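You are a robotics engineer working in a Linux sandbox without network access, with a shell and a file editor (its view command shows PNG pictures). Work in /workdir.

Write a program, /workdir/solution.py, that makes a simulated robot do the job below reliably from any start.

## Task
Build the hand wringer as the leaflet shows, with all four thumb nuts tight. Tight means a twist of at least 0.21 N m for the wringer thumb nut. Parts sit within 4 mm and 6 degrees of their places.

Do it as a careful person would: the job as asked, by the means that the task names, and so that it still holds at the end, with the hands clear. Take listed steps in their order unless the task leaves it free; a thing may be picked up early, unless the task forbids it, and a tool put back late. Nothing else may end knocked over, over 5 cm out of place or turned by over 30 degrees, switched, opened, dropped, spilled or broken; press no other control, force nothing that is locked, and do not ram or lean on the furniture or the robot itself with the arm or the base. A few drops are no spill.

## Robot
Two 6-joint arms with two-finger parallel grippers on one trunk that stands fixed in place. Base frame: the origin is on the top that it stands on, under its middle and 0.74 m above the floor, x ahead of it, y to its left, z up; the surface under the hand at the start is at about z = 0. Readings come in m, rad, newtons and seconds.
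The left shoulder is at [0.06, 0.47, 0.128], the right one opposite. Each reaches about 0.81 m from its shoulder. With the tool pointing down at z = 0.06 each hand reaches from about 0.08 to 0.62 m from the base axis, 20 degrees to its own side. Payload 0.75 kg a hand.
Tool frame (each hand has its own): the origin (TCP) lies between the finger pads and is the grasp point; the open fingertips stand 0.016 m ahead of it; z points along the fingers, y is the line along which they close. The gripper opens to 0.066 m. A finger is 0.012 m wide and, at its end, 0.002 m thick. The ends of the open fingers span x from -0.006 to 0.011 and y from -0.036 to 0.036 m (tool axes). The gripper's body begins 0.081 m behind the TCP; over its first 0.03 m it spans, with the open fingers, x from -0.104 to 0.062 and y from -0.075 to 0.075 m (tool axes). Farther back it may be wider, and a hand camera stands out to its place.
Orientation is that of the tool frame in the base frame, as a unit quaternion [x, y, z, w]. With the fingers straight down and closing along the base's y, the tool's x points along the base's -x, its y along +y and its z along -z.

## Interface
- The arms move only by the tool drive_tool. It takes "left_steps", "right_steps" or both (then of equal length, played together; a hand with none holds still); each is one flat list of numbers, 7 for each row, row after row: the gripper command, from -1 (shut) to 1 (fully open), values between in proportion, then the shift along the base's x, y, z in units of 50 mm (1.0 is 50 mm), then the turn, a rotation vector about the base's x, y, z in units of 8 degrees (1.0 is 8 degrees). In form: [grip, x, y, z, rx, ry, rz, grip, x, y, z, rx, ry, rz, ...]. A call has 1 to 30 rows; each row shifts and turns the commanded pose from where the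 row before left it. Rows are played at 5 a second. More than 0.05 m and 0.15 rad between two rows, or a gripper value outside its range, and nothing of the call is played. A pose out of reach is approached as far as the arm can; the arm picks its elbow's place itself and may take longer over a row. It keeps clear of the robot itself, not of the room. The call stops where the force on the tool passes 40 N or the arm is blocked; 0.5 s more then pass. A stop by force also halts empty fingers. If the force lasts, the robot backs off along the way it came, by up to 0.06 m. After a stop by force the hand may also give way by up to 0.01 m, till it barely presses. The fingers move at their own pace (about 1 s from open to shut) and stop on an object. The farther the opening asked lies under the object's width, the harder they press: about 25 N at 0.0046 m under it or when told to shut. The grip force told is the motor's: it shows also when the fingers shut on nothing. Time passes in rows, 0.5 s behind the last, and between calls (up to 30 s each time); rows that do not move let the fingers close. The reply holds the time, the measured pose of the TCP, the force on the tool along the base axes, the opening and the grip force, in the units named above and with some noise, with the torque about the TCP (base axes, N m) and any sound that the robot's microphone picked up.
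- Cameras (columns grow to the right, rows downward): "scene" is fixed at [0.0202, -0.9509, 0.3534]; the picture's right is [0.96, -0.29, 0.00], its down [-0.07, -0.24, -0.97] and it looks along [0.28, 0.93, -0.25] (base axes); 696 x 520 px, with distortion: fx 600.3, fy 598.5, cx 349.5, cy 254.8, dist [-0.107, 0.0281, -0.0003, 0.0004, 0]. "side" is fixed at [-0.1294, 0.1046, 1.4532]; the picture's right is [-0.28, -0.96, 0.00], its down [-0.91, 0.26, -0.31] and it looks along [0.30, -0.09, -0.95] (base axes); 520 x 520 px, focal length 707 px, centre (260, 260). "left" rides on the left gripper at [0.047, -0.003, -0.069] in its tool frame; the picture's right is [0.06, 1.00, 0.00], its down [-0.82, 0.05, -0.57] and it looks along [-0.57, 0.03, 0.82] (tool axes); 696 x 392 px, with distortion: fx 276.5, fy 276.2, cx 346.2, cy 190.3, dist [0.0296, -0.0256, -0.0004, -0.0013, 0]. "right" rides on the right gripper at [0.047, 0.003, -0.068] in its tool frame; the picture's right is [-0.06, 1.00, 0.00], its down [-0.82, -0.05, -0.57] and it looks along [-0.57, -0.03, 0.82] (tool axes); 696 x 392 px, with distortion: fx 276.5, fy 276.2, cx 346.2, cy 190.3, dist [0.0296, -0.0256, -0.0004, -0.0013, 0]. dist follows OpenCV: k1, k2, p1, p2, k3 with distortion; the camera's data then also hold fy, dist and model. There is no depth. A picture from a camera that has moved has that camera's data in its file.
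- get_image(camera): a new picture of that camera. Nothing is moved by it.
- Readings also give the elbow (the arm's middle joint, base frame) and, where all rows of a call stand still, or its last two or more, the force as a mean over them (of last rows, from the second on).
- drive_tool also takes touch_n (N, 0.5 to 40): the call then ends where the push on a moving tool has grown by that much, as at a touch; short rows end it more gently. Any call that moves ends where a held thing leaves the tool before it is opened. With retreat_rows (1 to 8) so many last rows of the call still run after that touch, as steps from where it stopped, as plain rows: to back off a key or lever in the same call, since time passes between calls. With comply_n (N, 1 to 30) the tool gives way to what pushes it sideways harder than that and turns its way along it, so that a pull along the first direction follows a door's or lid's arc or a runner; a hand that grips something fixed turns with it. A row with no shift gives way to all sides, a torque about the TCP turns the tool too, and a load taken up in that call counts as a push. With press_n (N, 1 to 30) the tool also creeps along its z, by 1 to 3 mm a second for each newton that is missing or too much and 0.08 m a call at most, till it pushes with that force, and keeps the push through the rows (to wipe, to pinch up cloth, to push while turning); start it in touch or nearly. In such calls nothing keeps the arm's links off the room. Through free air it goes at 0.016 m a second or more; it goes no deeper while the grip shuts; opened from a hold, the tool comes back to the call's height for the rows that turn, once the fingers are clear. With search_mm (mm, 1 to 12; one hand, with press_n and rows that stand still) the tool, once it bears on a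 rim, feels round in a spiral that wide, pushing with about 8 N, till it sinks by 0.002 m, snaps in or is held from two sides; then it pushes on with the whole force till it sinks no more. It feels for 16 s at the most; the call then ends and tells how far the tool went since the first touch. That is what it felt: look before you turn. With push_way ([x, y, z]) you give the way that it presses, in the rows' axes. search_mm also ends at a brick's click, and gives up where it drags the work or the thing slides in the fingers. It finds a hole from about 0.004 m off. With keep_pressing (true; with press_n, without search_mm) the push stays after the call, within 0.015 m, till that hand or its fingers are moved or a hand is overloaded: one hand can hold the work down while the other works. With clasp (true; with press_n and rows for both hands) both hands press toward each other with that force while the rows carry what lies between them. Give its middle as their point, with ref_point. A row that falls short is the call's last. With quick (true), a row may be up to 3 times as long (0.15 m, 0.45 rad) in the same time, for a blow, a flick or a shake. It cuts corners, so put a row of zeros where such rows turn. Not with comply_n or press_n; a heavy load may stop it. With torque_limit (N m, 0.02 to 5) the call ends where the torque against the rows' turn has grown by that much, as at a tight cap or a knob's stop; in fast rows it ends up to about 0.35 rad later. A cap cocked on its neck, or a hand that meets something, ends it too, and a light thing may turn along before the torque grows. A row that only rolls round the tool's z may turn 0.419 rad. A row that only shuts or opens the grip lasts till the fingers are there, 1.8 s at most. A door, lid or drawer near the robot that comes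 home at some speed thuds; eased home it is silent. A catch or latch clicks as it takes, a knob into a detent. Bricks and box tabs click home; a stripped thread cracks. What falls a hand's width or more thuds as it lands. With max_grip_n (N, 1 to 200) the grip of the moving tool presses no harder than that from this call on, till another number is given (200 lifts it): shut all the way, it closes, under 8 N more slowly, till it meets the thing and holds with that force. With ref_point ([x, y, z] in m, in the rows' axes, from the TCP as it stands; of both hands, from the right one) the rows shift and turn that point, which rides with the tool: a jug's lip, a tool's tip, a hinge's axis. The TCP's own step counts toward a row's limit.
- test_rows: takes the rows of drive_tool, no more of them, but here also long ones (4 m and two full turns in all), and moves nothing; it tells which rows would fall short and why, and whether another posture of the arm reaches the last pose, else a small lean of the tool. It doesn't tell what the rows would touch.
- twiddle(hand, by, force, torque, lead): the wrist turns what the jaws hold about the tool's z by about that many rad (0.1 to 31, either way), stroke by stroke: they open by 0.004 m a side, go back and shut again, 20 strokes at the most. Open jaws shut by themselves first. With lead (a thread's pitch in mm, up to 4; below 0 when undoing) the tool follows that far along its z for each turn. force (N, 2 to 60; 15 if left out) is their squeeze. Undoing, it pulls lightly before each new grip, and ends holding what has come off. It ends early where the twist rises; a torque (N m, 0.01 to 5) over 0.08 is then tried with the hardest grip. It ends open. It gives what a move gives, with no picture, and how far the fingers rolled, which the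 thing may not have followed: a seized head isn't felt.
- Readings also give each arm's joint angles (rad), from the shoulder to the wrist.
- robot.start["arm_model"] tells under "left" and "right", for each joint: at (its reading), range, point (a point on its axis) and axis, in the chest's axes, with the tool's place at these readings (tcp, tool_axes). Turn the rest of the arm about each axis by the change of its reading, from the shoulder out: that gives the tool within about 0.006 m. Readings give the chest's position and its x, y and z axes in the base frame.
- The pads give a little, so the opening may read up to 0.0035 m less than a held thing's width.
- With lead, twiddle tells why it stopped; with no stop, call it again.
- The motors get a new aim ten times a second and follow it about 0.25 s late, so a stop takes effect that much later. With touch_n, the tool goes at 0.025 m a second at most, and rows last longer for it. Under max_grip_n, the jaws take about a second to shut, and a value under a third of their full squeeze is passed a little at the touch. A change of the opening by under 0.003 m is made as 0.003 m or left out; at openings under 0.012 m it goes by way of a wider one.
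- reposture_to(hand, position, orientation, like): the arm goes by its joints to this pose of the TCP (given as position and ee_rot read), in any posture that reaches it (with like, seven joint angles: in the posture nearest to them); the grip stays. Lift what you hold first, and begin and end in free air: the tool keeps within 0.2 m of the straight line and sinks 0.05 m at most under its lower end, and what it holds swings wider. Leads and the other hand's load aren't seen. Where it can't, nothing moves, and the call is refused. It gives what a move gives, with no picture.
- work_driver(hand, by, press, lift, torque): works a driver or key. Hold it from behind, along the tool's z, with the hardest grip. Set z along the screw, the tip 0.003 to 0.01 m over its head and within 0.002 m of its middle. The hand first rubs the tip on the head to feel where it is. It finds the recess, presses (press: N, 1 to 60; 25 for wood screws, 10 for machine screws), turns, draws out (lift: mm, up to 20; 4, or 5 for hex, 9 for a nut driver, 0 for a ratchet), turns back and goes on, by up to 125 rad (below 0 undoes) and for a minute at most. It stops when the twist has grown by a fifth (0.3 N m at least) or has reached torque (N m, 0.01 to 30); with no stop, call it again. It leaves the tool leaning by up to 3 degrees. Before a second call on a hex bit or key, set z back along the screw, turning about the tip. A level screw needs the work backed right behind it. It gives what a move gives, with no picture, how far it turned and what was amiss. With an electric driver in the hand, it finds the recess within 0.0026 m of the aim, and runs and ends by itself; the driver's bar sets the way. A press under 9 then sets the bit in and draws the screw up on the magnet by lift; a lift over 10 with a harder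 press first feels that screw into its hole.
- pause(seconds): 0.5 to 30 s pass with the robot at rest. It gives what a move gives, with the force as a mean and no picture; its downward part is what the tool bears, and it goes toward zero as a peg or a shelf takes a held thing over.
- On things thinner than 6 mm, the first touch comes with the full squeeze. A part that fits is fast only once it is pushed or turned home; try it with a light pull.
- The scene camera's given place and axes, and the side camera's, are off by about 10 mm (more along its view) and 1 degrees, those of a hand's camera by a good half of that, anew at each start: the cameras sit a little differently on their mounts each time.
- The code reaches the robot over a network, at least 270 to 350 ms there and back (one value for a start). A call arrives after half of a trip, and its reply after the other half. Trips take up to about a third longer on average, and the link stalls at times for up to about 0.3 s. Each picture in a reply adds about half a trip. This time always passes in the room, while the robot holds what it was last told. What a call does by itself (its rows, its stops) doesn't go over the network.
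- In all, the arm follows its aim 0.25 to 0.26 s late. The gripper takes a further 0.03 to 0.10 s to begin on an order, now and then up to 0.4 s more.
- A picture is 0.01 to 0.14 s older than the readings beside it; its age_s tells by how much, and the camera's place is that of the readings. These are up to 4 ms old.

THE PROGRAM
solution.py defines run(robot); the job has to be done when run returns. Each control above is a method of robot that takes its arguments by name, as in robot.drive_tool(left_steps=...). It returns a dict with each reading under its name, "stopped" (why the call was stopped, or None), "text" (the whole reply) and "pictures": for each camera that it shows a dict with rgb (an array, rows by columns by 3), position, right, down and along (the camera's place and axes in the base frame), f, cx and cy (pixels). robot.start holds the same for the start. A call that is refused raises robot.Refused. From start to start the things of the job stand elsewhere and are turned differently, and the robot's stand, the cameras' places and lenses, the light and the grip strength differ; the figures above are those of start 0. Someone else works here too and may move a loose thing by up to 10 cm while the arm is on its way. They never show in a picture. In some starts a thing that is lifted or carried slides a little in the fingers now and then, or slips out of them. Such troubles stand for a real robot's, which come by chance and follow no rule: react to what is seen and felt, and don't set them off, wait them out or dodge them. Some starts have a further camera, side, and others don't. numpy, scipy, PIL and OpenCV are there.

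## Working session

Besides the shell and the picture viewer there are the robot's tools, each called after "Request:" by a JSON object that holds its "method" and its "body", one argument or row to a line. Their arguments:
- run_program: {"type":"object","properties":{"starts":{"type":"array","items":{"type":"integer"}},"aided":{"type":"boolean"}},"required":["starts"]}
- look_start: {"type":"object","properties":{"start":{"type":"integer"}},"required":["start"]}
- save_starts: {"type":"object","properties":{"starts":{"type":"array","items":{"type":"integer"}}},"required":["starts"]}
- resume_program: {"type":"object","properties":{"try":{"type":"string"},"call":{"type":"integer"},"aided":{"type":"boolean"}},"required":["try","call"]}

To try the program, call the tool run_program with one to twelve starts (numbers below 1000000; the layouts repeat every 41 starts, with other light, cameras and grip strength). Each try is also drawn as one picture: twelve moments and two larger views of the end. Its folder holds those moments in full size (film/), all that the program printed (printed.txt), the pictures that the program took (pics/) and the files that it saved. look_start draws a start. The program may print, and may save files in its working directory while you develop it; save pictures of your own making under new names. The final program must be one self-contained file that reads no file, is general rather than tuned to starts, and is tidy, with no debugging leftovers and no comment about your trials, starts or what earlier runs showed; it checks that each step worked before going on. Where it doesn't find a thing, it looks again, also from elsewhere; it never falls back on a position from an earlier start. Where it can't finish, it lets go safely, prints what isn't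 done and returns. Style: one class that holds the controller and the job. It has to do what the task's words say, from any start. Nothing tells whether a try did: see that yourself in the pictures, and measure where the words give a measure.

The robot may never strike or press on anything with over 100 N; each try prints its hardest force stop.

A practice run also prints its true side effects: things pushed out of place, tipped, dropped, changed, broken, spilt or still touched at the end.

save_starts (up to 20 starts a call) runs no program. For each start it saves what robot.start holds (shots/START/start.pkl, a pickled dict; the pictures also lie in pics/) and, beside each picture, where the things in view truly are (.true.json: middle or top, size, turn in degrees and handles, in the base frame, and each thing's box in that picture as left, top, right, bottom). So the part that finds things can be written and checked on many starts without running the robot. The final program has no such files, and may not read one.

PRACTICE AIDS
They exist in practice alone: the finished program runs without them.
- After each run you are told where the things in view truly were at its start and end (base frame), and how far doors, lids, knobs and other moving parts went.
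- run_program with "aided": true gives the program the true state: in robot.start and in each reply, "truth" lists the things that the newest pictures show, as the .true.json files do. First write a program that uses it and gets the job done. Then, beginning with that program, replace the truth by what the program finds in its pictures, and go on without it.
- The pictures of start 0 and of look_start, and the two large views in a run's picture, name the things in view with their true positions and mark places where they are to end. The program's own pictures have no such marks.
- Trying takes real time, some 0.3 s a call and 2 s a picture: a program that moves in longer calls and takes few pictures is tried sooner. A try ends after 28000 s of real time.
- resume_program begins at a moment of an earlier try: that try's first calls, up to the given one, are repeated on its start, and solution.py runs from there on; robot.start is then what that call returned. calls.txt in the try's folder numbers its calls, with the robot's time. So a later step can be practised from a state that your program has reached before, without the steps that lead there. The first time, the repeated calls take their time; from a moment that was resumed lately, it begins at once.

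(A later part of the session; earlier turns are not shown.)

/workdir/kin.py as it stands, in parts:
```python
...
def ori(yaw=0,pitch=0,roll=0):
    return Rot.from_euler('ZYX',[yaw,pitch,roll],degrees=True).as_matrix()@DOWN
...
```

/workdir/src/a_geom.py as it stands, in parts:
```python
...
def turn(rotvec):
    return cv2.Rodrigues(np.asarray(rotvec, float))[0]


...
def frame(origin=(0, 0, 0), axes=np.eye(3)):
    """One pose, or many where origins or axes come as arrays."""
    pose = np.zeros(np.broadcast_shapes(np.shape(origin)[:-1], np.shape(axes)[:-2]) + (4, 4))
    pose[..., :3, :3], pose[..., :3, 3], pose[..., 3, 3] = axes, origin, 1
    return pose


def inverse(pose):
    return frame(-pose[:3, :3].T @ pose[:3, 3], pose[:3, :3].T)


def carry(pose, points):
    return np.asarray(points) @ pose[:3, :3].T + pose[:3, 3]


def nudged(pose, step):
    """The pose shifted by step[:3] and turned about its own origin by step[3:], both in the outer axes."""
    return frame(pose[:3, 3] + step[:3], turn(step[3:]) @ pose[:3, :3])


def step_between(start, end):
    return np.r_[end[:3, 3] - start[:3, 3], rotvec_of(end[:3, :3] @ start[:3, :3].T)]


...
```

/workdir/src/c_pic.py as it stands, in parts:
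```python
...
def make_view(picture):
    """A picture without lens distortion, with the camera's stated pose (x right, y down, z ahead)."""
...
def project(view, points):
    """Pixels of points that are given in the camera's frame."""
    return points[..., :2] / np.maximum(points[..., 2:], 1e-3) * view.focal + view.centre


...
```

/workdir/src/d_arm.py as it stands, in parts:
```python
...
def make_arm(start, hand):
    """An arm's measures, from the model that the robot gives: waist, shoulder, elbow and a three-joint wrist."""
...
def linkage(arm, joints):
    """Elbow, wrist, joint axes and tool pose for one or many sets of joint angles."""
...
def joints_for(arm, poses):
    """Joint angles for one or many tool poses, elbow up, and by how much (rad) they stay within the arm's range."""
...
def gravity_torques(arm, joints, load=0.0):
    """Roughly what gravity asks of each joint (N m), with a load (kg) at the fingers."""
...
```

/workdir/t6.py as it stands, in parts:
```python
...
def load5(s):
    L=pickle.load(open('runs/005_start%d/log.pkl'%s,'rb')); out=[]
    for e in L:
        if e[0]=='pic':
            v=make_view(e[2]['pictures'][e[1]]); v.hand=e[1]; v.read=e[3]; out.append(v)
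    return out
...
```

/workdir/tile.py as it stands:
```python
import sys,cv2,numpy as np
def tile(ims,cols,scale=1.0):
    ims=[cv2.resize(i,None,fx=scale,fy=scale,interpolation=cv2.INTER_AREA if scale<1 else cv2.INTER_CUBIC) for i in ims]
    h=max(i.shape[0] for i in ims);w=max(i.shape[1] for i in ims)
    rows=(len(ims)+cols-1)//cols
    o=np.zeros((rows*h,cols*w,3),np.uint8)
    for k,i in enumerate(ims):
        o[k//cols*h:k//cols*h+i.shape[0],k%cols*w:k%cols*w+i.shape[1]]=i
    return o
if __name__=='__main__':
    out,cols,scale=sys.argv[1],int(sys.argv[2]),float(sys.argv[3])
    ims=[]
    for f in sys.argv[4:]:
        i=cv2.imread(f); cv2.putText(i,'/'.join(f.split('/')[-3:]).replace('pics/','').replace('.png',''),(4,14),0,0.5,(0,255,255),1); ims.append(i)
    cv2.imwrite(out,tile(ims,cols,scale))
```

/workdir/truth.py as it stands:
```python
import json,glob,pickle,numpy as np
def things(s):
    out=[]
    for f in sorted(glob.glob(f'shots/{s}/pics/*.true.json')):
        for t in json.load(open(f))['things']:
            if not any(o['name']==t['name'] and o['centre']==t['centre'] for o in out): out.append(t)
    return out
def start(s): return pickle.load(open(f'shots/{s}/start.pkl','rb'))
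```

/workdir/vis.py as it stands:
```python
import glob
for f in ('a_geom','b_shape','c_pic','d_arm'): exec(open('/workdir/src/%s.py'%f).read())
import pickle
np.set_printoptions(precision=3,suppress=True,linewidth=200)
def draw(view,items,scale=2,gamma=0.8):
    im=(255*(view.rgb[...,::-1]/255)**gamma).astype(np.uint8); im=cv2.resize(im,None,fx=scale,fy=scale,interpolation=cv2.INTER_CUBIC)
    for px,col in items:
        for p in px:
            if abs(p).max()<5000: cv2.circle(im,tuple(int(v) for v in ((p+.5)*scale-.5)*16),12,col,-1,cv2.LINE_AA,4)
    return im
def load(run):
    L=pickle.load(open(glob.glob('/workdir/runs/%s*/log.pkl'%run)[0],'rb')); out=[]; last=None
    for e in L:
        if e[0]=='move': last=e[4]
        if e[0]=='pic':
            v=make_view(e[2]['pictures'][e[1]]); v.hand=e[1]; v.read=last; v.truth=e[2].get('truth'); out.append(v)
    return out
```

View /workdir/v/a.png

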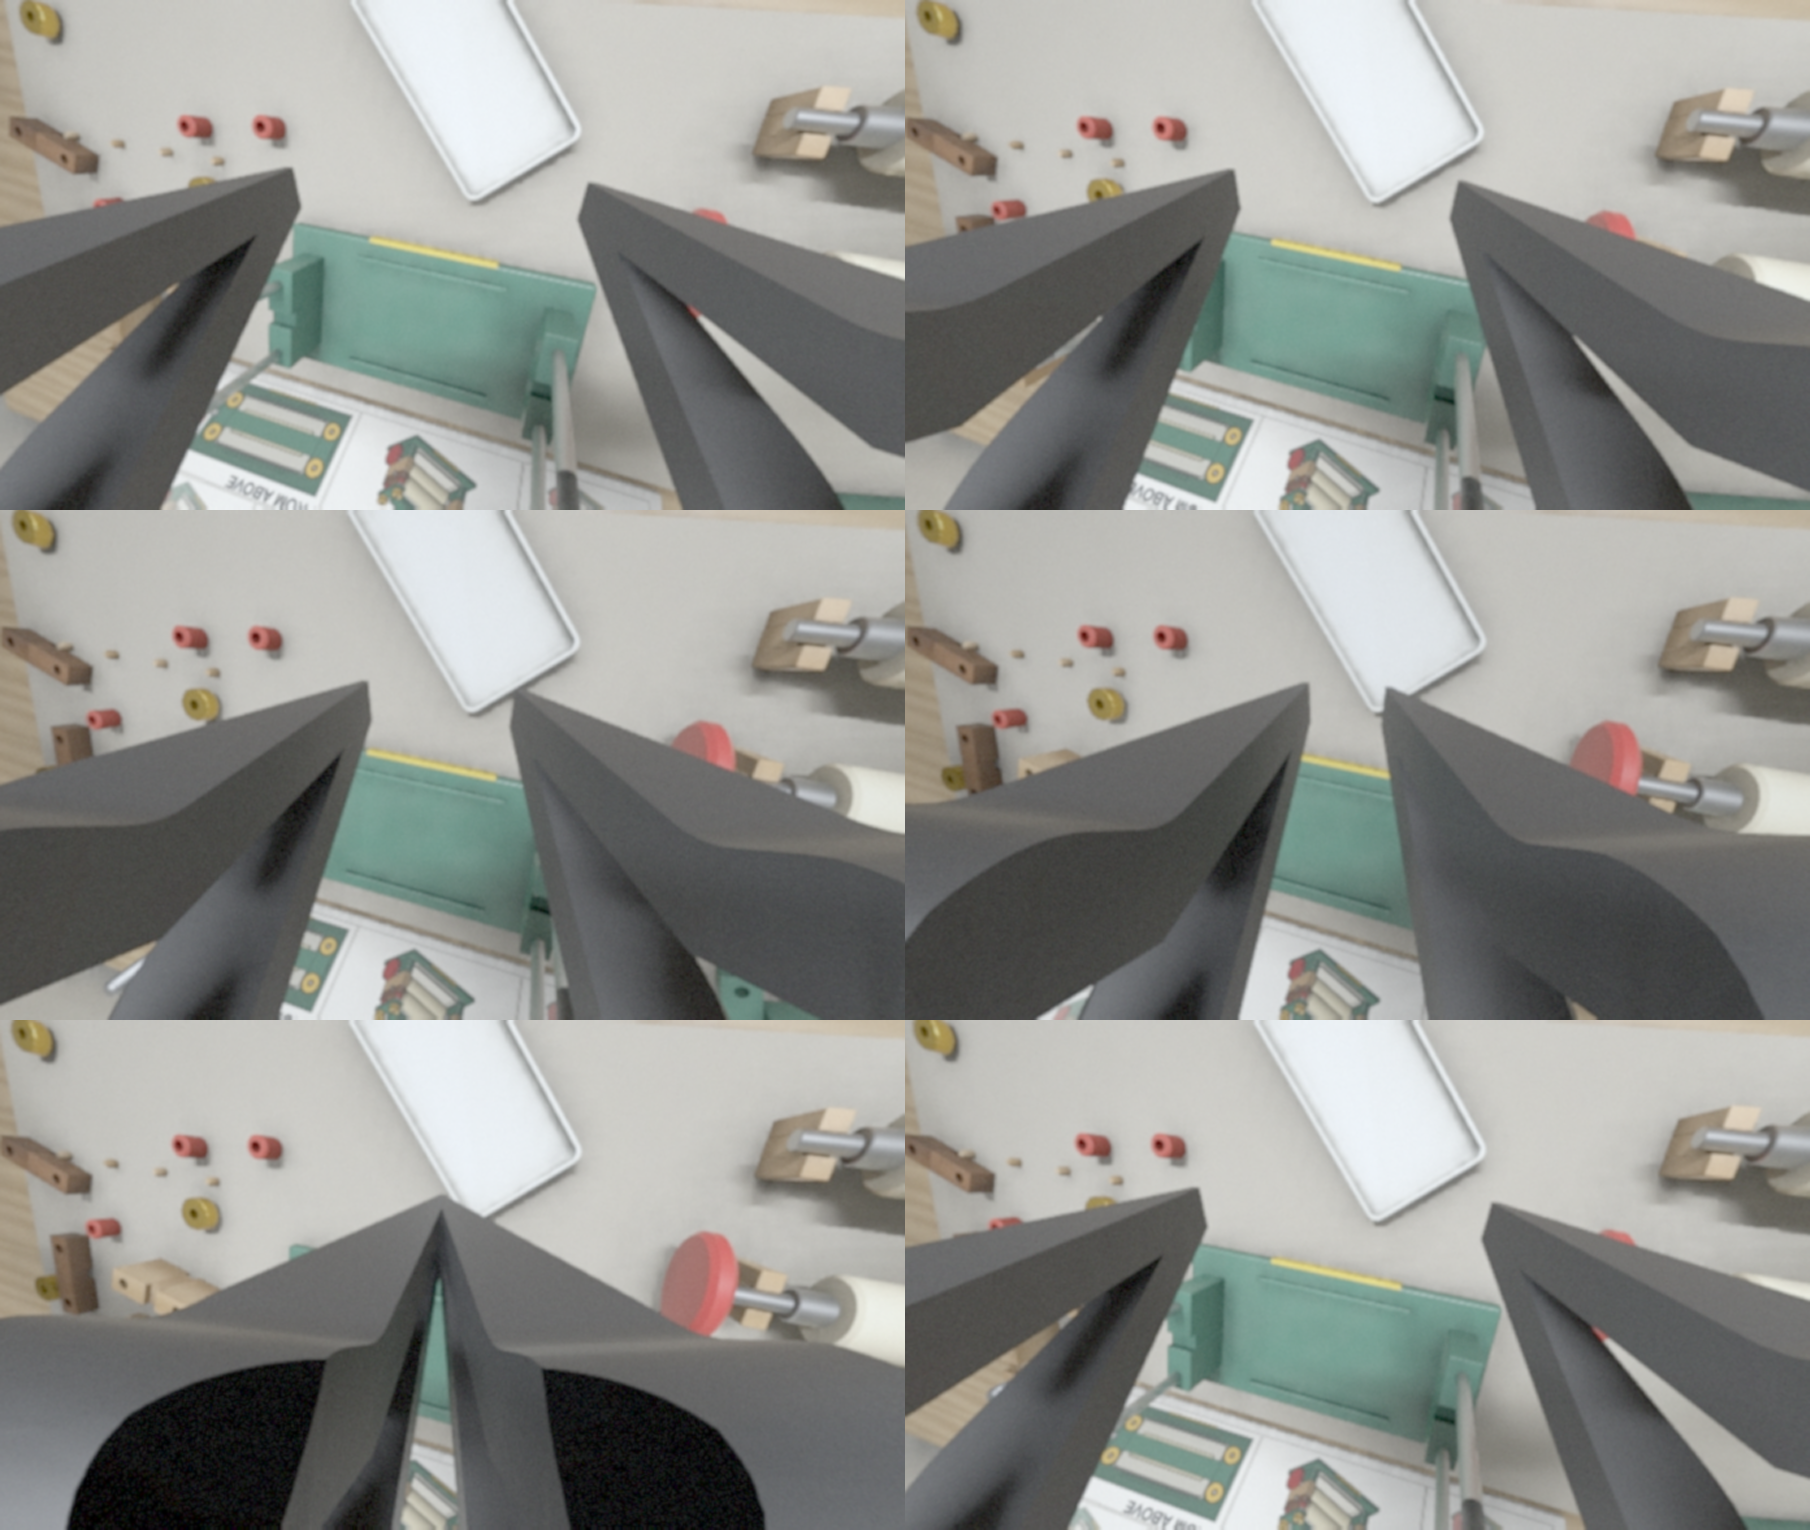

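```bash
cd /workdir && ls runs/007_start1/pics runs/007_start1/film | tr '\n' ' '; python - <<'E'
from vis import *
np.set_printoptions(precision=1)
for s in (0,2):
  L=pickle.load(open('runs/007_start%d/log.pkl'%s,'rb'))
  print(s)
  for tag,t,D,st in L[1:]:
    print('%-8s'%tag,' '.join('%4d'%x for x in (D['left'][0]-D['left'][1])*1e3),' | ',' '.join('%4d'%x for x in (D['right'][0]-D['right'][1])*1e3))
E
```

```text
runs/007_start1/film: 00_0s.png 01_13s.png 02_33s.png 03_44s.png 04_55s.png 05_76s.png 06_91s.png 07_111s.png 08_125s.png 09_146s.png 10_175s.png 11_184s.png  runs/007_start1/pics: 000_left.json 000_left.png 000_right.json 000_right.png 000_scene.json 000_scene.png 000_side.json 000_side.png 101_left.json 101_left.png 103_left.json 103_left.png 106_left.json 106_left.png 108_left.json 108_left.png 110_left.json 110_left.png 111_scene.json 111_scene.png 0
to         -4  -13   20   12  -13   -1  |     0    1  -18    3    1   -3
pause      -4  -13   20   12  -13   -3  |     0    1  -16    3    1   -3
pause      -6  -11   18   12  -13   -3  |     0    0  -14    3    1   -3
pause      -6  -11   16   12  -11   -4  |    -1    0  -12    3    1   -3
pause      -8   -8   14   12  -11   -4  |    -1   -2  -11    2    2   -3
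stair1     -4   -4   18   13  -13    0  |     0    0  -10    4    1   -2
stair1     -2    0   14   11   -7   -2  |     1    0   -6    3    2    0
stair1     -3    3   11   14   -5   -3  |     1    2   -4    3    6    0
stair1     -4    7   11   16   -4   -6  |     0    3   -7    7    8   -1
stair1     -2   11    6   10   -2   -5  |     1    5   -5    8   10    0
stair1     -5   13   10   14   -5   -6  |     3    6   -8    2    9    3
stair1     -2   14   11   11   -4   -4  |     2    6  -14    6   11    0
stair1     -4    9   10   13  -11   -5  |     2    7  -12    6   12    0
stair-1    -8    5    6    9   -8   -9  |    -1   -3  -14    2    6   -1
stair-1   -12    1    2   12   -7  -13  |    -5   -7  -18    2    7   -3
stair-1   -12   -2   -1   11   -7  -14  |    -7  -11  -22    2    7   -5
stair-1   -11   -6   -4    9   -6  -13  |    -8  -14  -14    0    0   -2
stair-1   -11  -10   -6   12   -8  -11  |    -6  -16  -18    0    9   -3
stair-1   -12  -12   -3   10   -7  -10  |   -10  -18  -22    5    5   -5
stair-1   -14   -9   -5   11   -6  -13  |    -9  -20  -22    2    5   -7
stair-1   -15  -11   -4   12   -8  -13  |    -6  -21  -14    2    1   -6
stair-1   -14  -14    0   13   -8  -10  |    -8  -23  -15    1    0   -7
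stair-1   -11  -16    5    8  -12   -7  |    -7  -20  -15    0    1   -5
stair-1   -11  -15    2    6   -9   -6  |    -6  -19  -17   -2    1   -4
stair-1   -13  -15    5    8   -8   -8  |    -8  -18  -18    2    2   -5
stair-1   -12  -17    5    9  -12   -7  |    -7  -20  -18   -1   -1   -2
stair-1   -11  -18    6    6  -14   -4  |    -7  -19  -15   -1    0   -2
stair1     -7  -14   10   13  -10    0  |    -3  -15  -10    2    7    1
stair1     -3  -10   14    9   -8    3  |     0   -9   -7    5    7    5
stair1      0   -6   13    9   -6    4  |     4   -5   -9    0   11    7
stair1      0    0    6    8   -2    2  |     2   -1  -10    2    8    6
stair1      0    3    5   10   -1    3  |     5    2   -8    3    9    8
stair1     -4    7    7   14   -8   -1  |     0    2   -5    7    8    3
stair1     -6   11   11   16   -4   -4  |     0    5  -10    7   10    2
stair1     -3   11   12   15   -3   -2  |     3    5  -10    3   10    4
stair1     -3   14    9   12   -3   -3  |     0    7  -14    7   14    0
stair1     -1    7   13   13  -11   -2  |     2    8  -17    6   15    0
pause      -1    7   13   13  -11   -4  |     2    8  -17    4   15    0
pause      -2    7   13   13  -11   -4  |     0    6  -19    2   15    0
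pause      -2    5   11   13  -11   -4  |     0    6  -21    2   13    0
big       -21   13   20   25  -20  -27  |   -15  -18    6    9   -9   -3
small     -10   28   19   23  -22  -27  |    -4    0    4    9   -4   -7
small      -7   23    0   21  -15  -36  |    -6    0   -9   11   -2  -16
small     -19   28   12   13  -19  -24  |   -13    2    4   11   -2   -2
big        -6   21  -15    7   -6  -22  |    -5    1  -15    1    3   -4
small     -13   -2   -6   11   -9  -10  |    -5  -12  -20    2    7    3
small     -15   25   -1   13   -2  -12  |    -5    6   -8    0    3    3
small      -3   19  -13   13   -4   -9  |     0    4  -20    6    3    1
big       -48   -5   36   42  -42  -59  |     4   -1    3   -8   -3    2
small     -60   -5   38   49  -43  -68  |    11   -1    3  -10   -8   21
small     -55   -3   39   55  -36  -85  |    20    4    1  -14   -8   16
small     -53    8   36   40  -45  -75  |    23   10    1  -15   -8   19
big       -18    9    7   27  -29  -28  |    -3   -9    1    9  -10    0
small     -22   -4   26   32  -31  -36  |   -13  -23    9   12   -9  -11
small     -10   -2   18   29  -24  -33  |     0  -18    6    4   -3   -9
small     -11   18   17   27  -21  -31  |    -3    0    0    7    0   -7
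big        -8   20  -13   24   -6  -30  |    -2    1  -19   -5    0   -3
small      -7   -5    9   24   -6  -28  |     4  -22    6   -1   -8   -3
small      -9    1    3   25   -1  -27  |     7  -17   -2   -3    2   12
small     -15   -7   -4   25   -9  -37  |    -4  -15  -25   -2    3   -1
big       -10   18   16    3  -19  -18  |    14  -11    6   -9    3    9
small     -12    7    2   10  -19  -11  |     3  -11   -7   -4   -8   16
small     -15    8    7   13  -18  -18  |     0   -3  -12   -4   -3   12
small       3   16    2    6  -21   -3  |     9    6  -13   -9   -3   14
big        -5   -1   14   24  -31   -7  |    -1    2  -21   -8    6   -1
small     -15  -26   35   29  -34  -11  |    -4  -21   -5   -1    4    2
small     -12   -6   23   20  -37  -23  |     0   -1  -19  -11    4    2
small      -5   -1   16   24  -27  -25  |     7   -1  -15   -4    4   -1
big       -16    9   20   28  -39  -38  |   -12   -9    0    6   -3   -5
small     -14    8   23   28  -39  -36  |    -3   -8    1   11   -6  -14
small     -30   21    3   36  -28  -39  |   -12    4  -10    7   -3   -2
small     -35    1    8   38  -28  -55  |   -12  -13  -12   12    0  -14
2
to          3    7  -22   -9    5    2  |     1    2  -13   -2    0    1
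pause       3    7  -20   -9    5    2  |     1    2  -12    0    0    1
pause       3    7  -19   -9    5    2  |     1    2  -12    0    0    1
pause       3    5  -17   -9    5    2  |     1    1  -10    0    2    1
pause       3    5  -15  -10    5    2  |     0    1   -8    0    2    1
stair1      7    7  -11   -8    7    6  |     3    3   -4    1    4    3
stair1     11   10   -7  -13    8   10  |     5    5    0    0    6    4
stair1     10    8   -7  -11    8    7  |     4    9  -10    3   12    1
stair1     12    4   -3   -9    0    7  |     6    3   -6   -1    4    3
stair1     11    8   -2  -11    4    4  |     3    7   -6    2    9    7
stair1      8    7   -3   -9    3    5  |     2    2   -3    5    3    6
stair1     10    9   -5   -9    5    4  |     3    3   -3    4    5    6
stair1      9    4   -2  -10    0    8  |     5    7   -6    2    9    8
stair-1     5    0   -8   -9    0    4  |     1    3  -10    2    5    4
stair-1     1   -3  -12  -13    3    0  |    -4    0  -14   -1    0    0
stair-1     0   -7  -16  -16    1   -2  |    -4   -4  -18   -2    6    2
stair-1    -1  -11  -15  -13   -1   -1  |    -3   -8  -18   -2    4   -1
stair-1    -1  -13  -15  -16    5    1  |    -4  -12  -22   -2    5    0
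stair-1     0  -17   -7  -13   -3    0  |    -4  -15  -18    1    4    0
stair-1     0  -18  -11  -15    0    4  |    -1  -15  -20   -3    4    1
stair-1    -3  -20  -13  -12   -1    0  |    -5  -14  -20    0    7    0
stair-1    -1  -19  -10  -16   -1    1  |     0  -18  -17   -4    5    2
stair-1     1  -18  -13  -20   -2   -2  |    -4  -15  -20   -1    8    0
stair-1    -2  -18  -11  -14   -4   -2  |    -5  -17  -17   -2    2    0
stair-1     0  -15  -14  -18    1    0  |    -4  -20  -15    0    0   -2
stair-1    -2  -17   -7  -15   -2    3  |    -1  -13  -18   -4    8    2
stair-1    -4  -16  -11  -12   -1    0  |    -1  -15  -22   -6    5    3
stair1      1  -12   -5  -10    0    4  |     2  -10  -16   -2    6    7
stair1      5   -8   -1  -11    0    8  |     4   -6  -12    2    8    7
stair1      9   -4    0   -9   -4   12  |     3   -2  -11    4   10    5
stair1     13    0    0  -15    1   15  |     3    1   -7    4   11    3
stair1     10    1   -2  -11   -1   10  |     4    5   -7    1   10    4
stair1     14    5    0  -14    3   10  |     1    8   -8    3   12    3
stair1     11    7   -2  -12    6    7  |     5    3   -4    4    4    5
stair1     10    4    0   -9    0    4  |     5    5   -2    1    6    4
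stair1     12    7   -3  -12    3    7  |     6    9  -10    0   12    2
stair1      9    9   -1   -8    5    4  |     3    6   -6    0    7    1
pause       9    9   -3   -8    5    4  |     3    4   -6   -1    7    1
pause       9    7   -4   -8    5    4  |     3    3   -8   -1    7    0
pause       7    7   -4   -8    5    4  |     3    3   -8   -1    5    0
big         0    0    0   -5   -6    6  |   -12   -7    3   11   -6   -7
small      12   17    0   -5   -4    8  |    -5    6    3   16   -2   -4
small      12   13  -13   -6   -6   -2  |    -2   10  -12   14   -4   -9
small      -1   15    0   -7   -6    4  |   -14    4    5   11   -8   -4
big        15   11  -20  -19   -2    7  |    -5    6  -18   -2    3    0
small       2   -9  -18  -13   -1   13  |    -5   -9  -19    1    5    9
small       0   11   -4  -16   -1   12  |    -3    9   -6   -5    5   15
small      10   13  -20   -9    4   11  |     3   13  -26    2   10    9
big        -9   11    6   10  -10  -13  |    17   -1   10  -17  -13   16
small     -26   11    6   17  -12  -20  |    17   -1   10  -17  -17   33
small     -12   12    6   19   -8  -33  |    17    0    8  -16  -17   21
small      -9   18    6    8   -8  -25  |    24    5   10  -19  -13   27
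big        -1   11  -20   -3    2   -2  |    -7    1  -10   13   -3    2
small      -2   -5   -1    0    2    0  |   -13  -17    8   16   -7   -9
small       9   -1   -3   -8    2    1  |    -5  -17    8   11   -3  -11
small       8   15   -3   -5    2    3  |     0    5    5    7    0   -3
big         6    8  -23   -5    7   -4  |     2    1  -13  -10   -8    4
small       6  -13   -6   -3    4   -4  |     9  -15   -1   -7    0    2
small       6   -9   -6   -2    7    7  |    10  -19    5   -7   -3   16
small       0  -11  -20  -10    0    0  |     5  -17  -15  -14   -1   14
big         9    0    5  -19  -10    8  |    14   -3    7  -16   -5   15
small       9   -1   -7  -14  -16   17  |     7   -1  -10  -13   -9   21
small      11    0   -7  -12  -13   20  |     2    0  -11   -6   -4   15
small      25    6  -11  -23  -10   25  |    19    5  -11  -21   -5   24
big         3    6  -16    3    3    2  |     0   -3   -7  -11   -5   -1
small      -5  -18    2    5   -1   -2  |     0  -26    8   -6   -5   10
small      -8    7  -19    6    3  -11  |     2   -1  -12  -13   -2    2
small       3   11  -26    8   14   -9  |    11   -2  -12   -8   -2    2
big         5    6   -3   -1    0   -3  |    -8   -7    3    4   -4    4
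small       3    5   -2    0   -4   -5  |     0   -5    3    4   -4   -3
small      -4   15  -16    0   -4    2  |    -8   10  -13    9   -1    0
small     -10    0  -12    8   -7  -10  |   -10   -1  -15    7   -1  -10
```

```bash
cd /workdir && python - <<'E'
import cv2,glob,numpy as np
from tile import tile
f=sorted(glob.glob('runs/007_start1/pics/1*.png'))
cv2.imwrite('v/a.png',tile([(255*(cv2.imread(x)/255.)**.5).astype(np.uint8) for x in f],3,.9))
E
```

```text
(no output)
```

View /workdir/v/a.png

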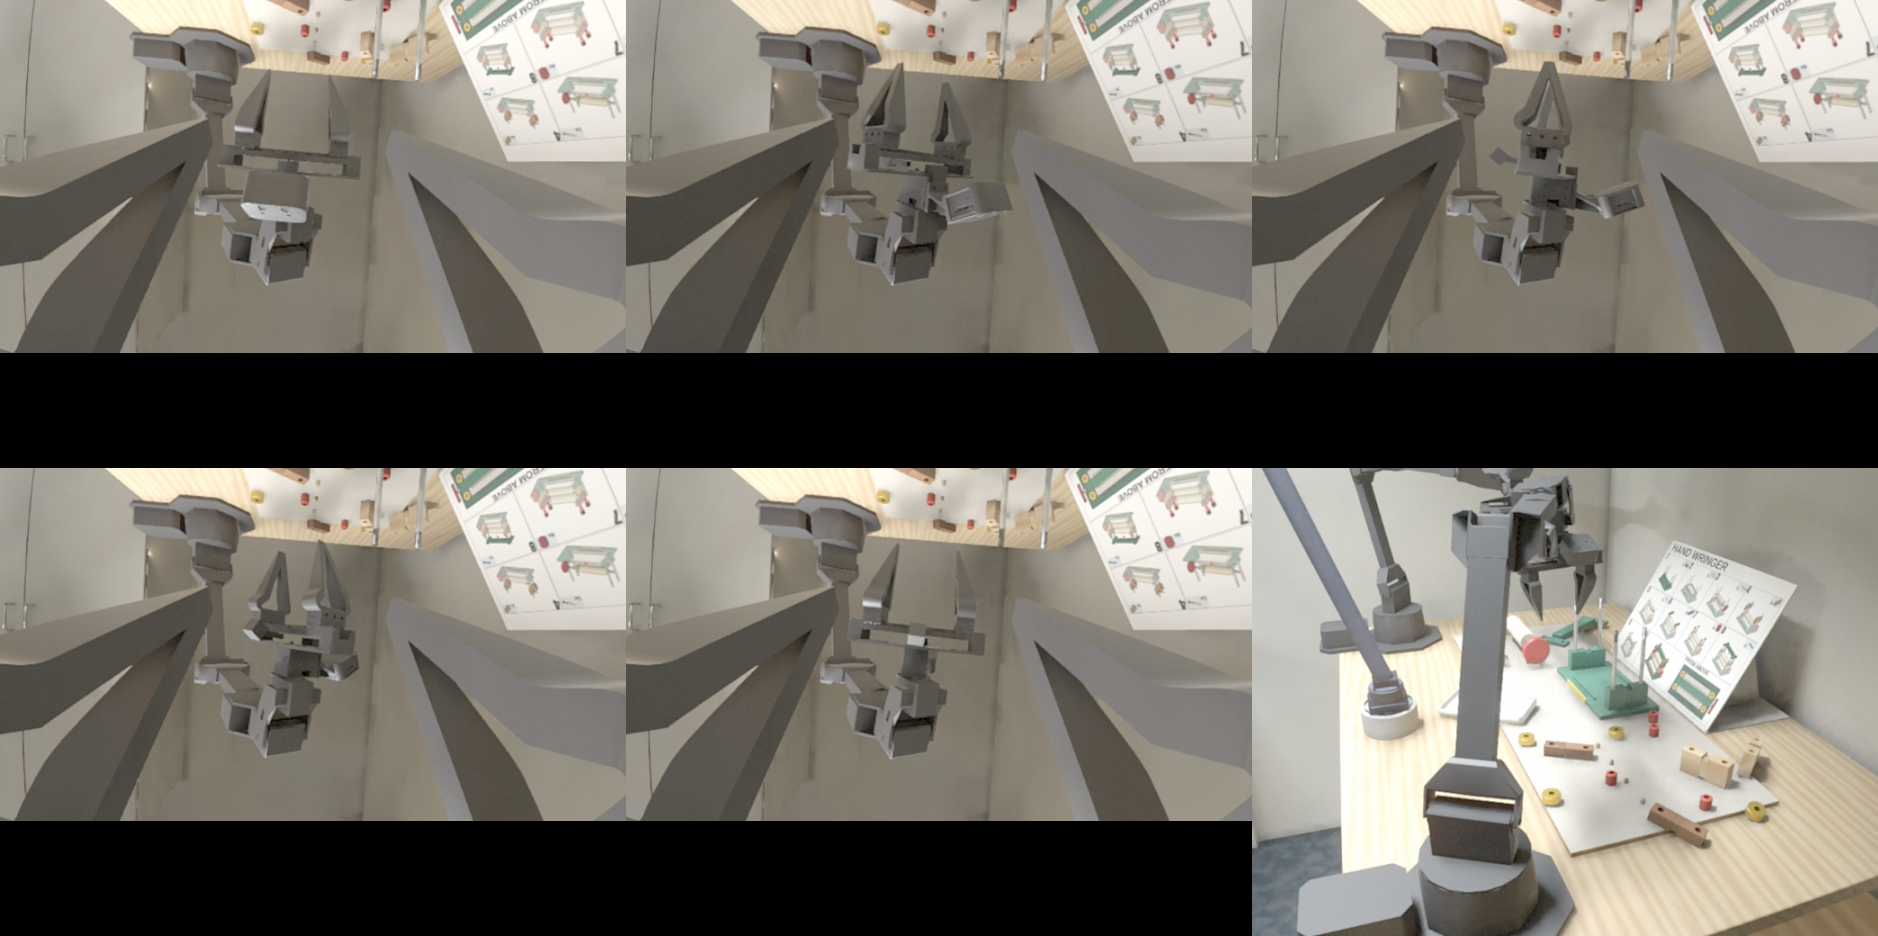

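```bash
cd /workdir && cat > t9.py <<'E'
from vis import *
from tile import tile
from kin import ori
import json
def loadpng(f):
    d=json.load(open(f.replace('.png','.json'))); d['rgb']=cv2.imread(f)[...,::-1]; return make_view(d)
if __name__=='__main__':
  f=sorted(glob.glob('runs/007_start2/pics/1*left.png')); ims=[]
  for x,yaw in ((f[0],90),(f[2],0)):
    v=loadpng(x); T=inverse(v.pose)@frame((.3,-.07,.216),ori(yaw))
    im=draw(v,[],5,.5)
    ax=(0,1,0) if yaw==90 else (1,0,0)
    for a in range(-100,101,20):
        for z in (16,0,-20,-40,-60,-80,-100,-120,-140):
            p=(project(v,carry(T,(np.array(ax)*a+(0,0,z))*MM))+.5)*5
            cv2.circle(im,tuple(int(k) for k in p),4,(0,0,255) if a and z else (0,255,0),-1)
    ims.append(im[200:1500,1050:2150])
  cv2.imwrite('v/a.png',tile(ims,2,.8))
E
python t9.py
```

```text
(no output)
```

View /workdir/v/a.png

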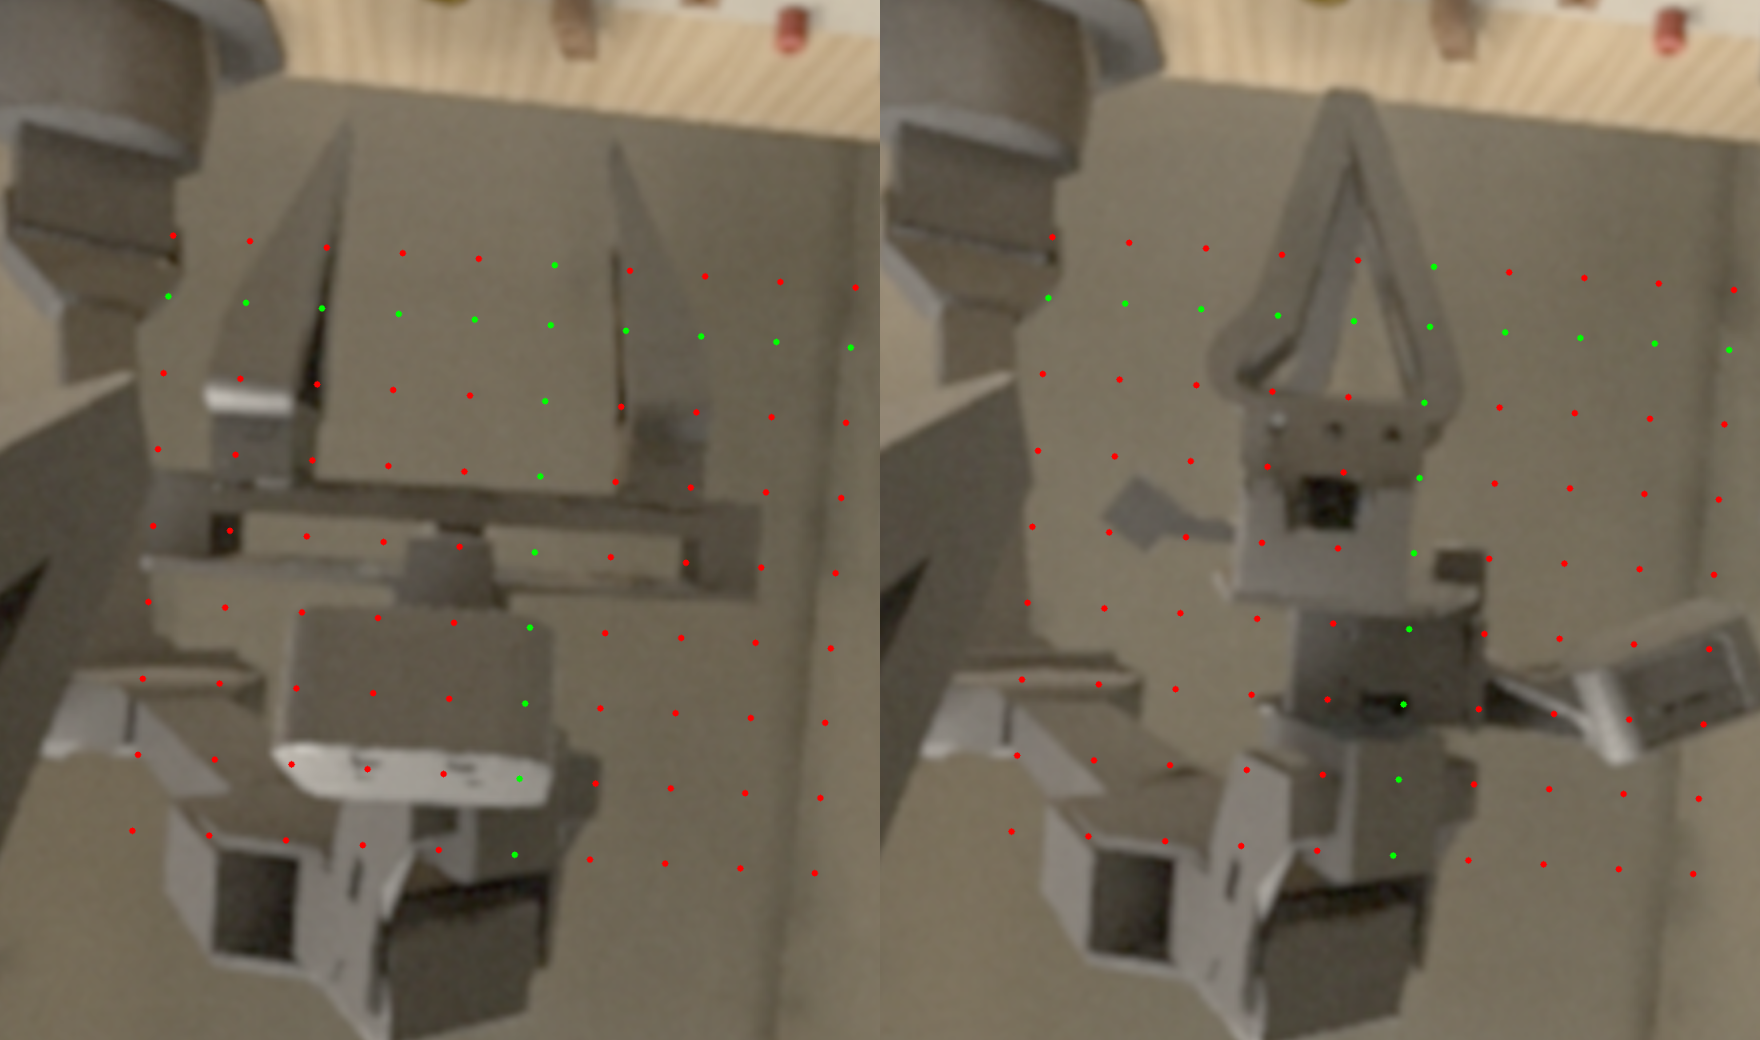

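```bash
cd /workdir && python - <<'E'
from t6 import *
ims=[]
for s in (4,7,18,25,29,19):
    V=[v for v in load5(s) if v.hand=='right']
    for k in (0,2,3): ims.append(draw(V[k],[],1,.9)[:330,60:640])
cv2.imwrite('v/a.png',tile(ims,3,1))
E
```

```text
(no output)
```

View /workdir/v/a.png

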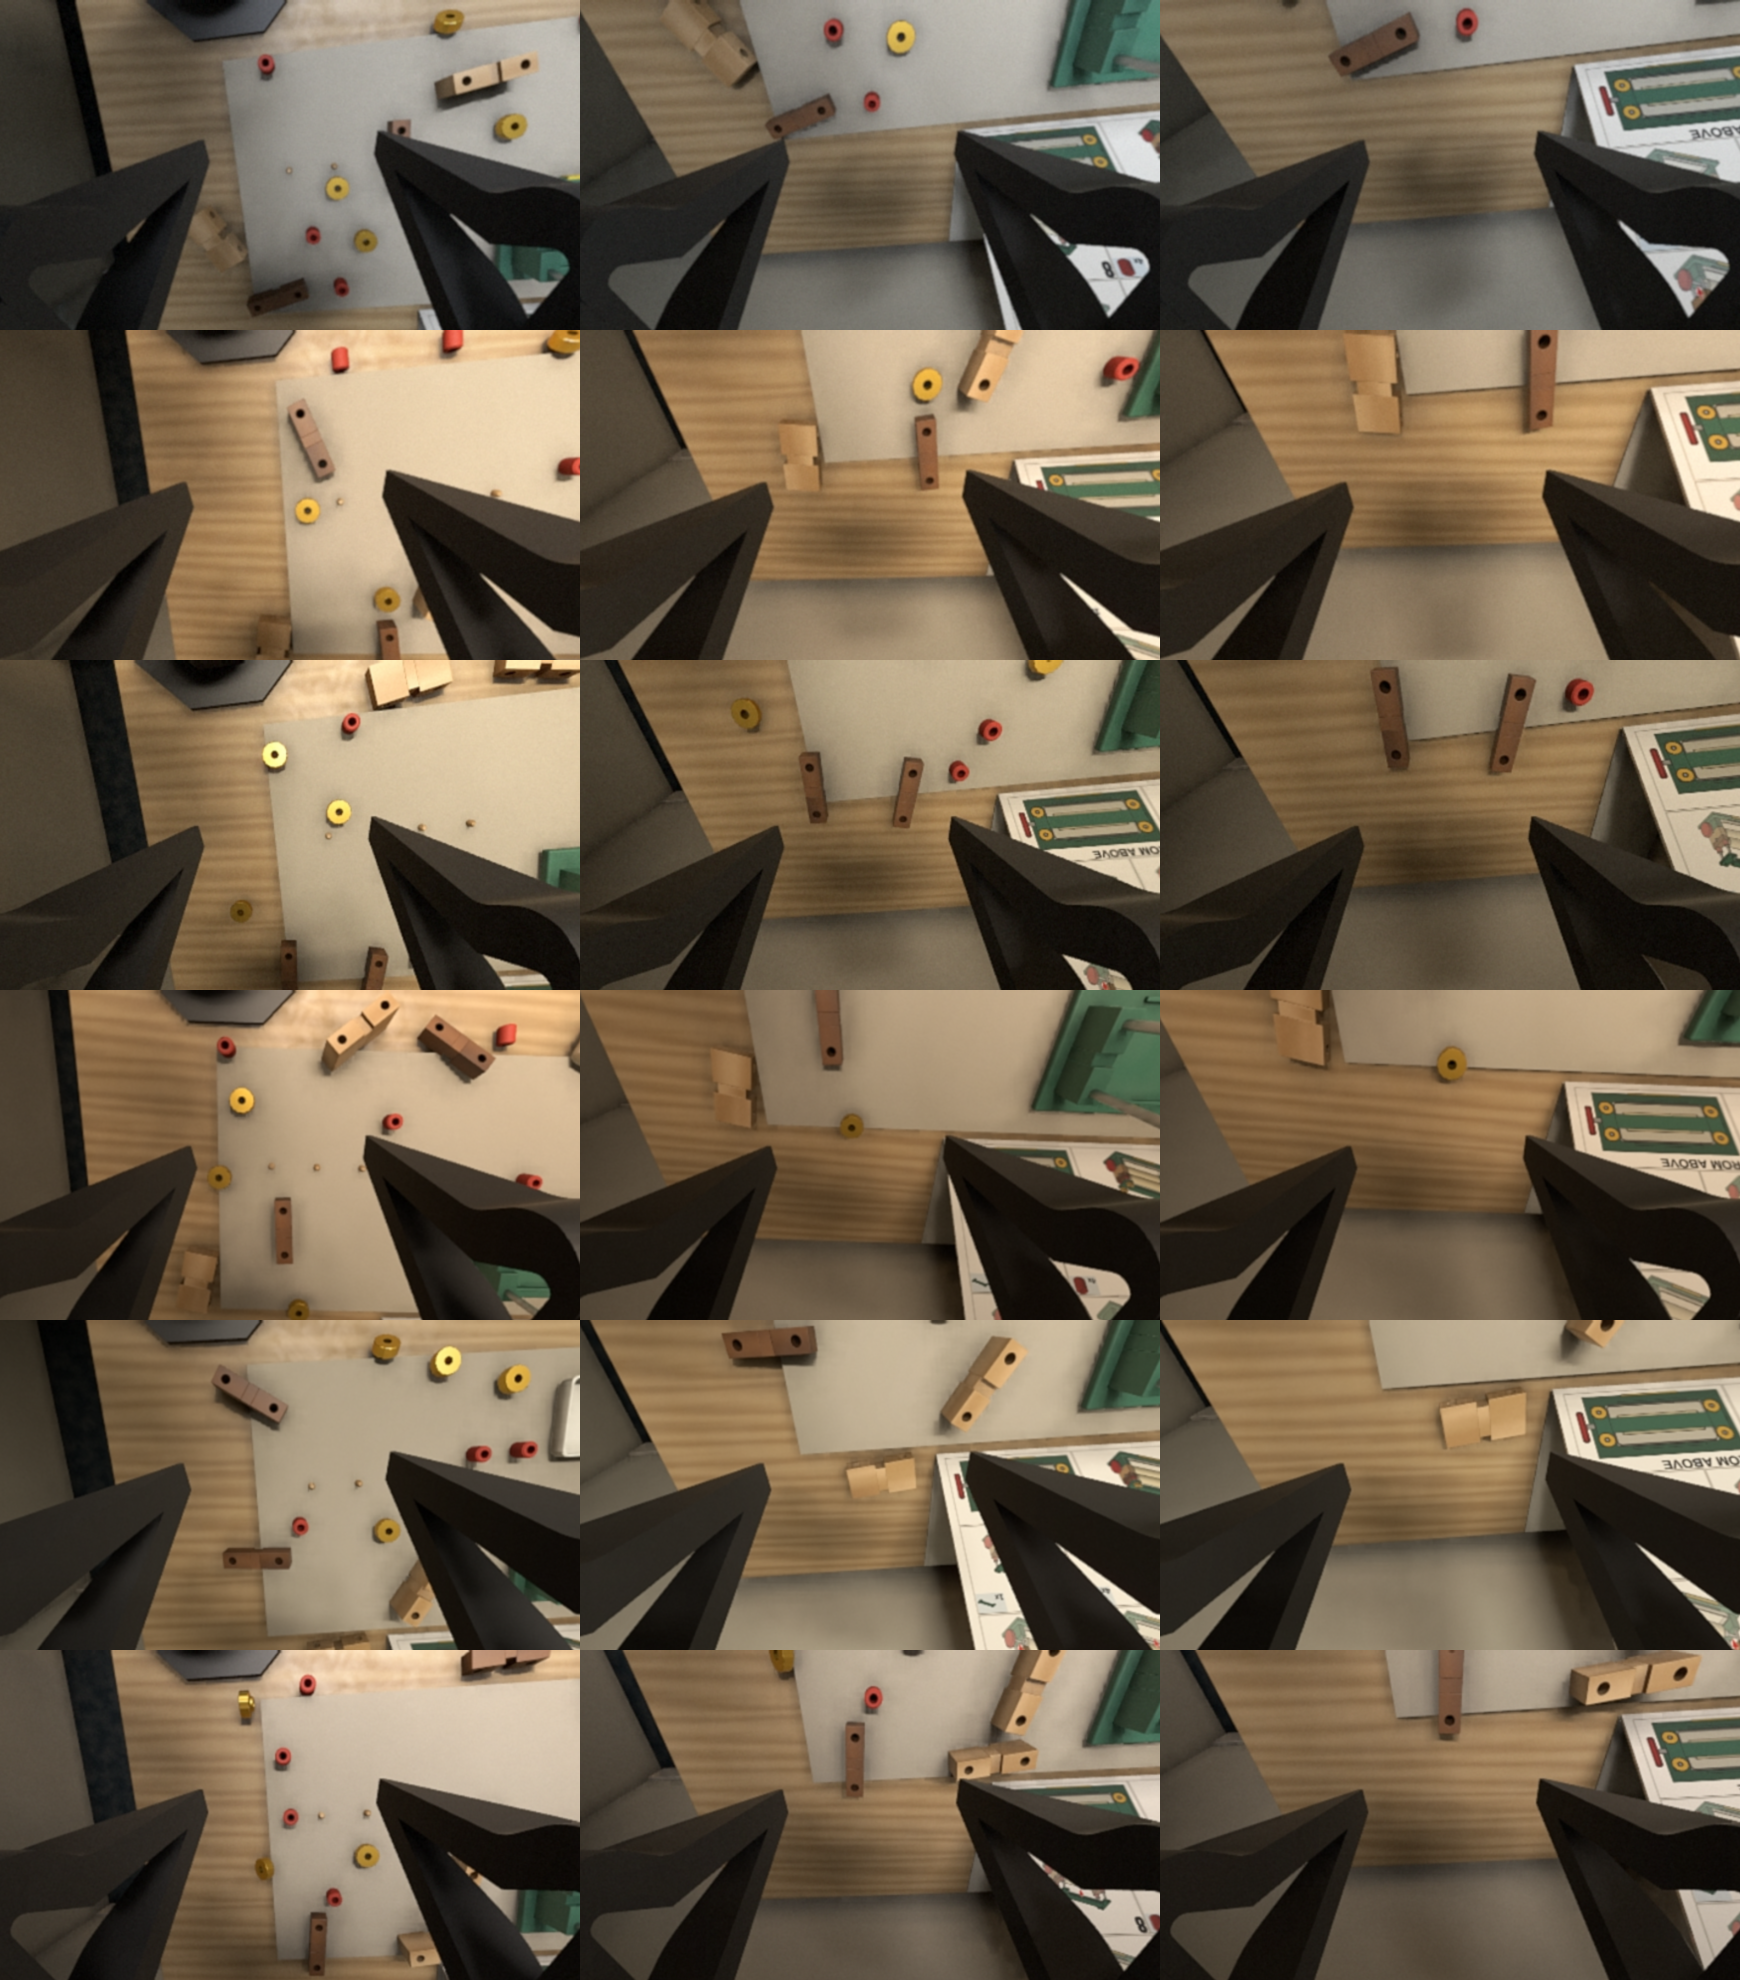

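```bash
cd /workdir && cat > t10.py <<'E'
from vis import *
from truth import start
from scipy.optimize import least_squares
np.set_printoptions(precision=1)
for s in (0,1,2):
  L=pickle.load(open('runs/007_start%d/log.pkl'%s,'rb'))
  for h in('left','right'):
    A=make_arm(start(s),h); D=[]; run=0
    for a,b in zip(L,L[1:]):
        run=run+1 if a[0]==b[0] else 0
        if b[0]=='pause' or (b[0][:5]=='stair' and run<6): continue
        d=b[2][h][0]-a[2][h][0]; w=np.ones(6) if b[0]!='big' and b[0]!='to' else (abs(d)>.04)*1.
        D.append((linkage(A,b[2][h][0]).tool,b[2][h][1],np.sign(d),w,b[0]))
    def res(x):
        out=[]
        for C,q,sg,w,tag in D:
            C=frame(C[:3,3]+x[:3]*1e-3,C[:3,:3]@turn(x[3:6]*1e-3)); tau=gravity_torques(A,q)
            out.append(w*((joints_for(A,C)[0]-q)*1e3+x[6:12]*tau-x[24:30]-sg*(x[12:18]+x[18:24]*abs(tau))))
        return np.array(out)
    r=least_squares(lambda x:np.r_[res(x).ravel()/2.5,x[:6]/30,x[6:12]/10,x[18:24]/3,x[24:30]/3],np.zeros(30)); x=r.x; E=res(x); T=np.array([d[4] for d in D])
    print(s,h,'bias',x[:6],'sag',x[6:12],'const',x[24:],'\n   f0',x[12:18],'f1',x[18:24],'rms stair',E[np.char.startswith(T,'stair')].std(0),'small',E[T=='small'].std(0),'big',E[T=='big'].std(0))
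E
python t10.py
```

```text
0 left bias [ -1.    2.2  14.1  22.4 -11.    0. ] sag [0.  3.  4.8 8.3 6.4 0. ] const [-0.3 -2.8  0.9  1.1  7.1 -0. ] 
   f0 [ 5.3  2.3 -1.   1.7  1.4  4.2] f1 [ 0.   1.6  2.6  2.   0.6 -0. ] rms stair [1.6 2.5 3.3 2.  3.  2.4] small [2.8 2.5 3.3 2.8 3.3 4.2] big [2.7 3.  3.7 1.6 2.2 3.7]
0 right bias [ -0.1   0.2   1.5  -5.5 -12.2  -0.5] sag [-0.   2.9  0.8 11.8 13.6 -0. ] const [-0.3 -1.7 -1.5  0.1 -6.2  0. ] 
   f0 [ 4.8  4.4 -8.5  2.5  3.1  4.4] f1 [ 0.   1.3  4.4 -0.6 -1.6 -0. ] rms stair [1.2 2.  4.5 1.5 3.2 2. ] small [1.7 2.7 3.7 2.3 3.1 2.7] big [2.3 3.5 3.9 1.5 2.9 4.9]
1 left bias [  0.7   0.2   5.3   1.4 -17.3  -0.5] sag [ 0.   2.8  1.7  9.6 18.4 -0. ] const [ 0.4 -2.6 -1.5 -1.2 -2.9  0. ] 
   f0 [4.4 1.  1.4 2.3 2.4 4.1] f1 [-0.   1.9  2.3  1.5 -2.4  0. ] rms stair [1.6 1.5 3.3 1.8 2.1 1.4] small [2.7 2.1 2.7 2.  1.9 4. ] big [3.7 4.6 5.1 2.7 4.1 4.7]
1 right bias [ -0.1  -0.8   4.   -8.2 -13.7  -0.1] sag [ 0.   3.1  2.5 13.1 17.3 -0. ] const [-0.8 -1.5 -1.7 -0.4 -1.   0. ] 
   f0 [5.9 1.1 9.3 2.  2.2 6.8] f1 [-0.   1.9 -0.9  0.6 -1.2 -0. ] rms stair [1.3 1.7 3.6 2.2 2.4 1.3] small [2.6 2.8 3.8 2.2 3.4 3.8] big [2.2 3.2 4.4 3.  4.1 4.2]
2 left bias [ -0.7   0.2   5.7   0.8 -18.4  -0.2] sag [ 0.   3.   3.2 10.9  2.3 -0. ] const [-0.2 -0.5  0.5 -1.7 -0.8  0. ] 
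   f0 [5.9 1.1 1.7 2.4 1.5 4.1] f1 [-0.   1.9  1.7  0.6 -1.7 -0. ] rms stair [1.7 1.9 2.5 2.2 2.4 2.3] small [1.9 1.6 2.2 2.7 2.9 2.6] big [2.2 0.9 1.4 1.3 1.7 2.7]
2 right bias [ -0.3   0.5   3.  -12.3 -10.6  -2.8] sag [ 0.   3.   1.7  5.1 -0.1  0. ] const [ 0.4  0.3  0.1  2.4 -5.4  0. ] 
   f0 [4.1 2.4 7.2 2.3 1.4 3.8] f1 [-0.   1.5  0.3  0.3 -0.5 -0. ] rms stair [1.6 2.1 2.7 2.  2.7 2.7] small [2.6 2.2 2.5 2.3 2.1 3.2] big [2.  1.9 1.8 1.  2.3 3.3]
```

```bash
cd /workdir && cat > solution.py <<'E'
import sys; sys.path.insert(0,'/workdir')
from vis import *
from kin import ori
def run(robot):
    H=('left','right'); A={h:make_arm(robot.start,h) for h in H}; last=robot.start
    def tool(h): return frame(last[h+'_position'],Rotation.from_quat(last[h+'_ee_rot']).as_matrix())
    cmd={h:tool(h) for h in H}
    def go(legs,hold=1):
        nonlocal last
        rows={h:[] for h in H}
        for T,n in legs:
            for h in H:
                s=step_between(cmd[h],T[h])/n; cmd[h]=T[h]
                rows[h]+=[[1,*(s[:3]/.05),*(np.degrees(s[3:])/8)]]*n
        last=robot.drive_tool(**{h+'_steps':[float(x) for r in rows[h]+[[1,0,0,0,0,0,0]]*hold for x in r] for h in rows})
    P={h:frame((.41,.15*A[h].side,.22),ori()) for h in H}
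    go([(P,14)])
    rng=np.random.default_rng(1); out=[]
    for off,n in (((0,0,.02),2),((0,0,.02),5),((0,0,.008),4),((-.005,.005,.015),1),((-.005,.005,.015),3),((-.005,.005,.015),8)):
        E={h:[] for h in H}
        for i in range(7):
            d=np.r_[rng.uniform(-.002,.002,3),0,0,0]
            T={h:nudged(P[h],d) for h in H}
            go([({h:nudged(T[h],np.r_[np.array(off)*(1,-A[h].side,1)*(-1,1,1),0,0,0]) for h in H},2),(T,n)])
            for h in H: E[h].append(step_between(T[h],tool(h))*1e3)
        out.append((off,n,E))
    pickle.dump(out,open('log.pkl','wb'))
E
```

```text
(no output)
```

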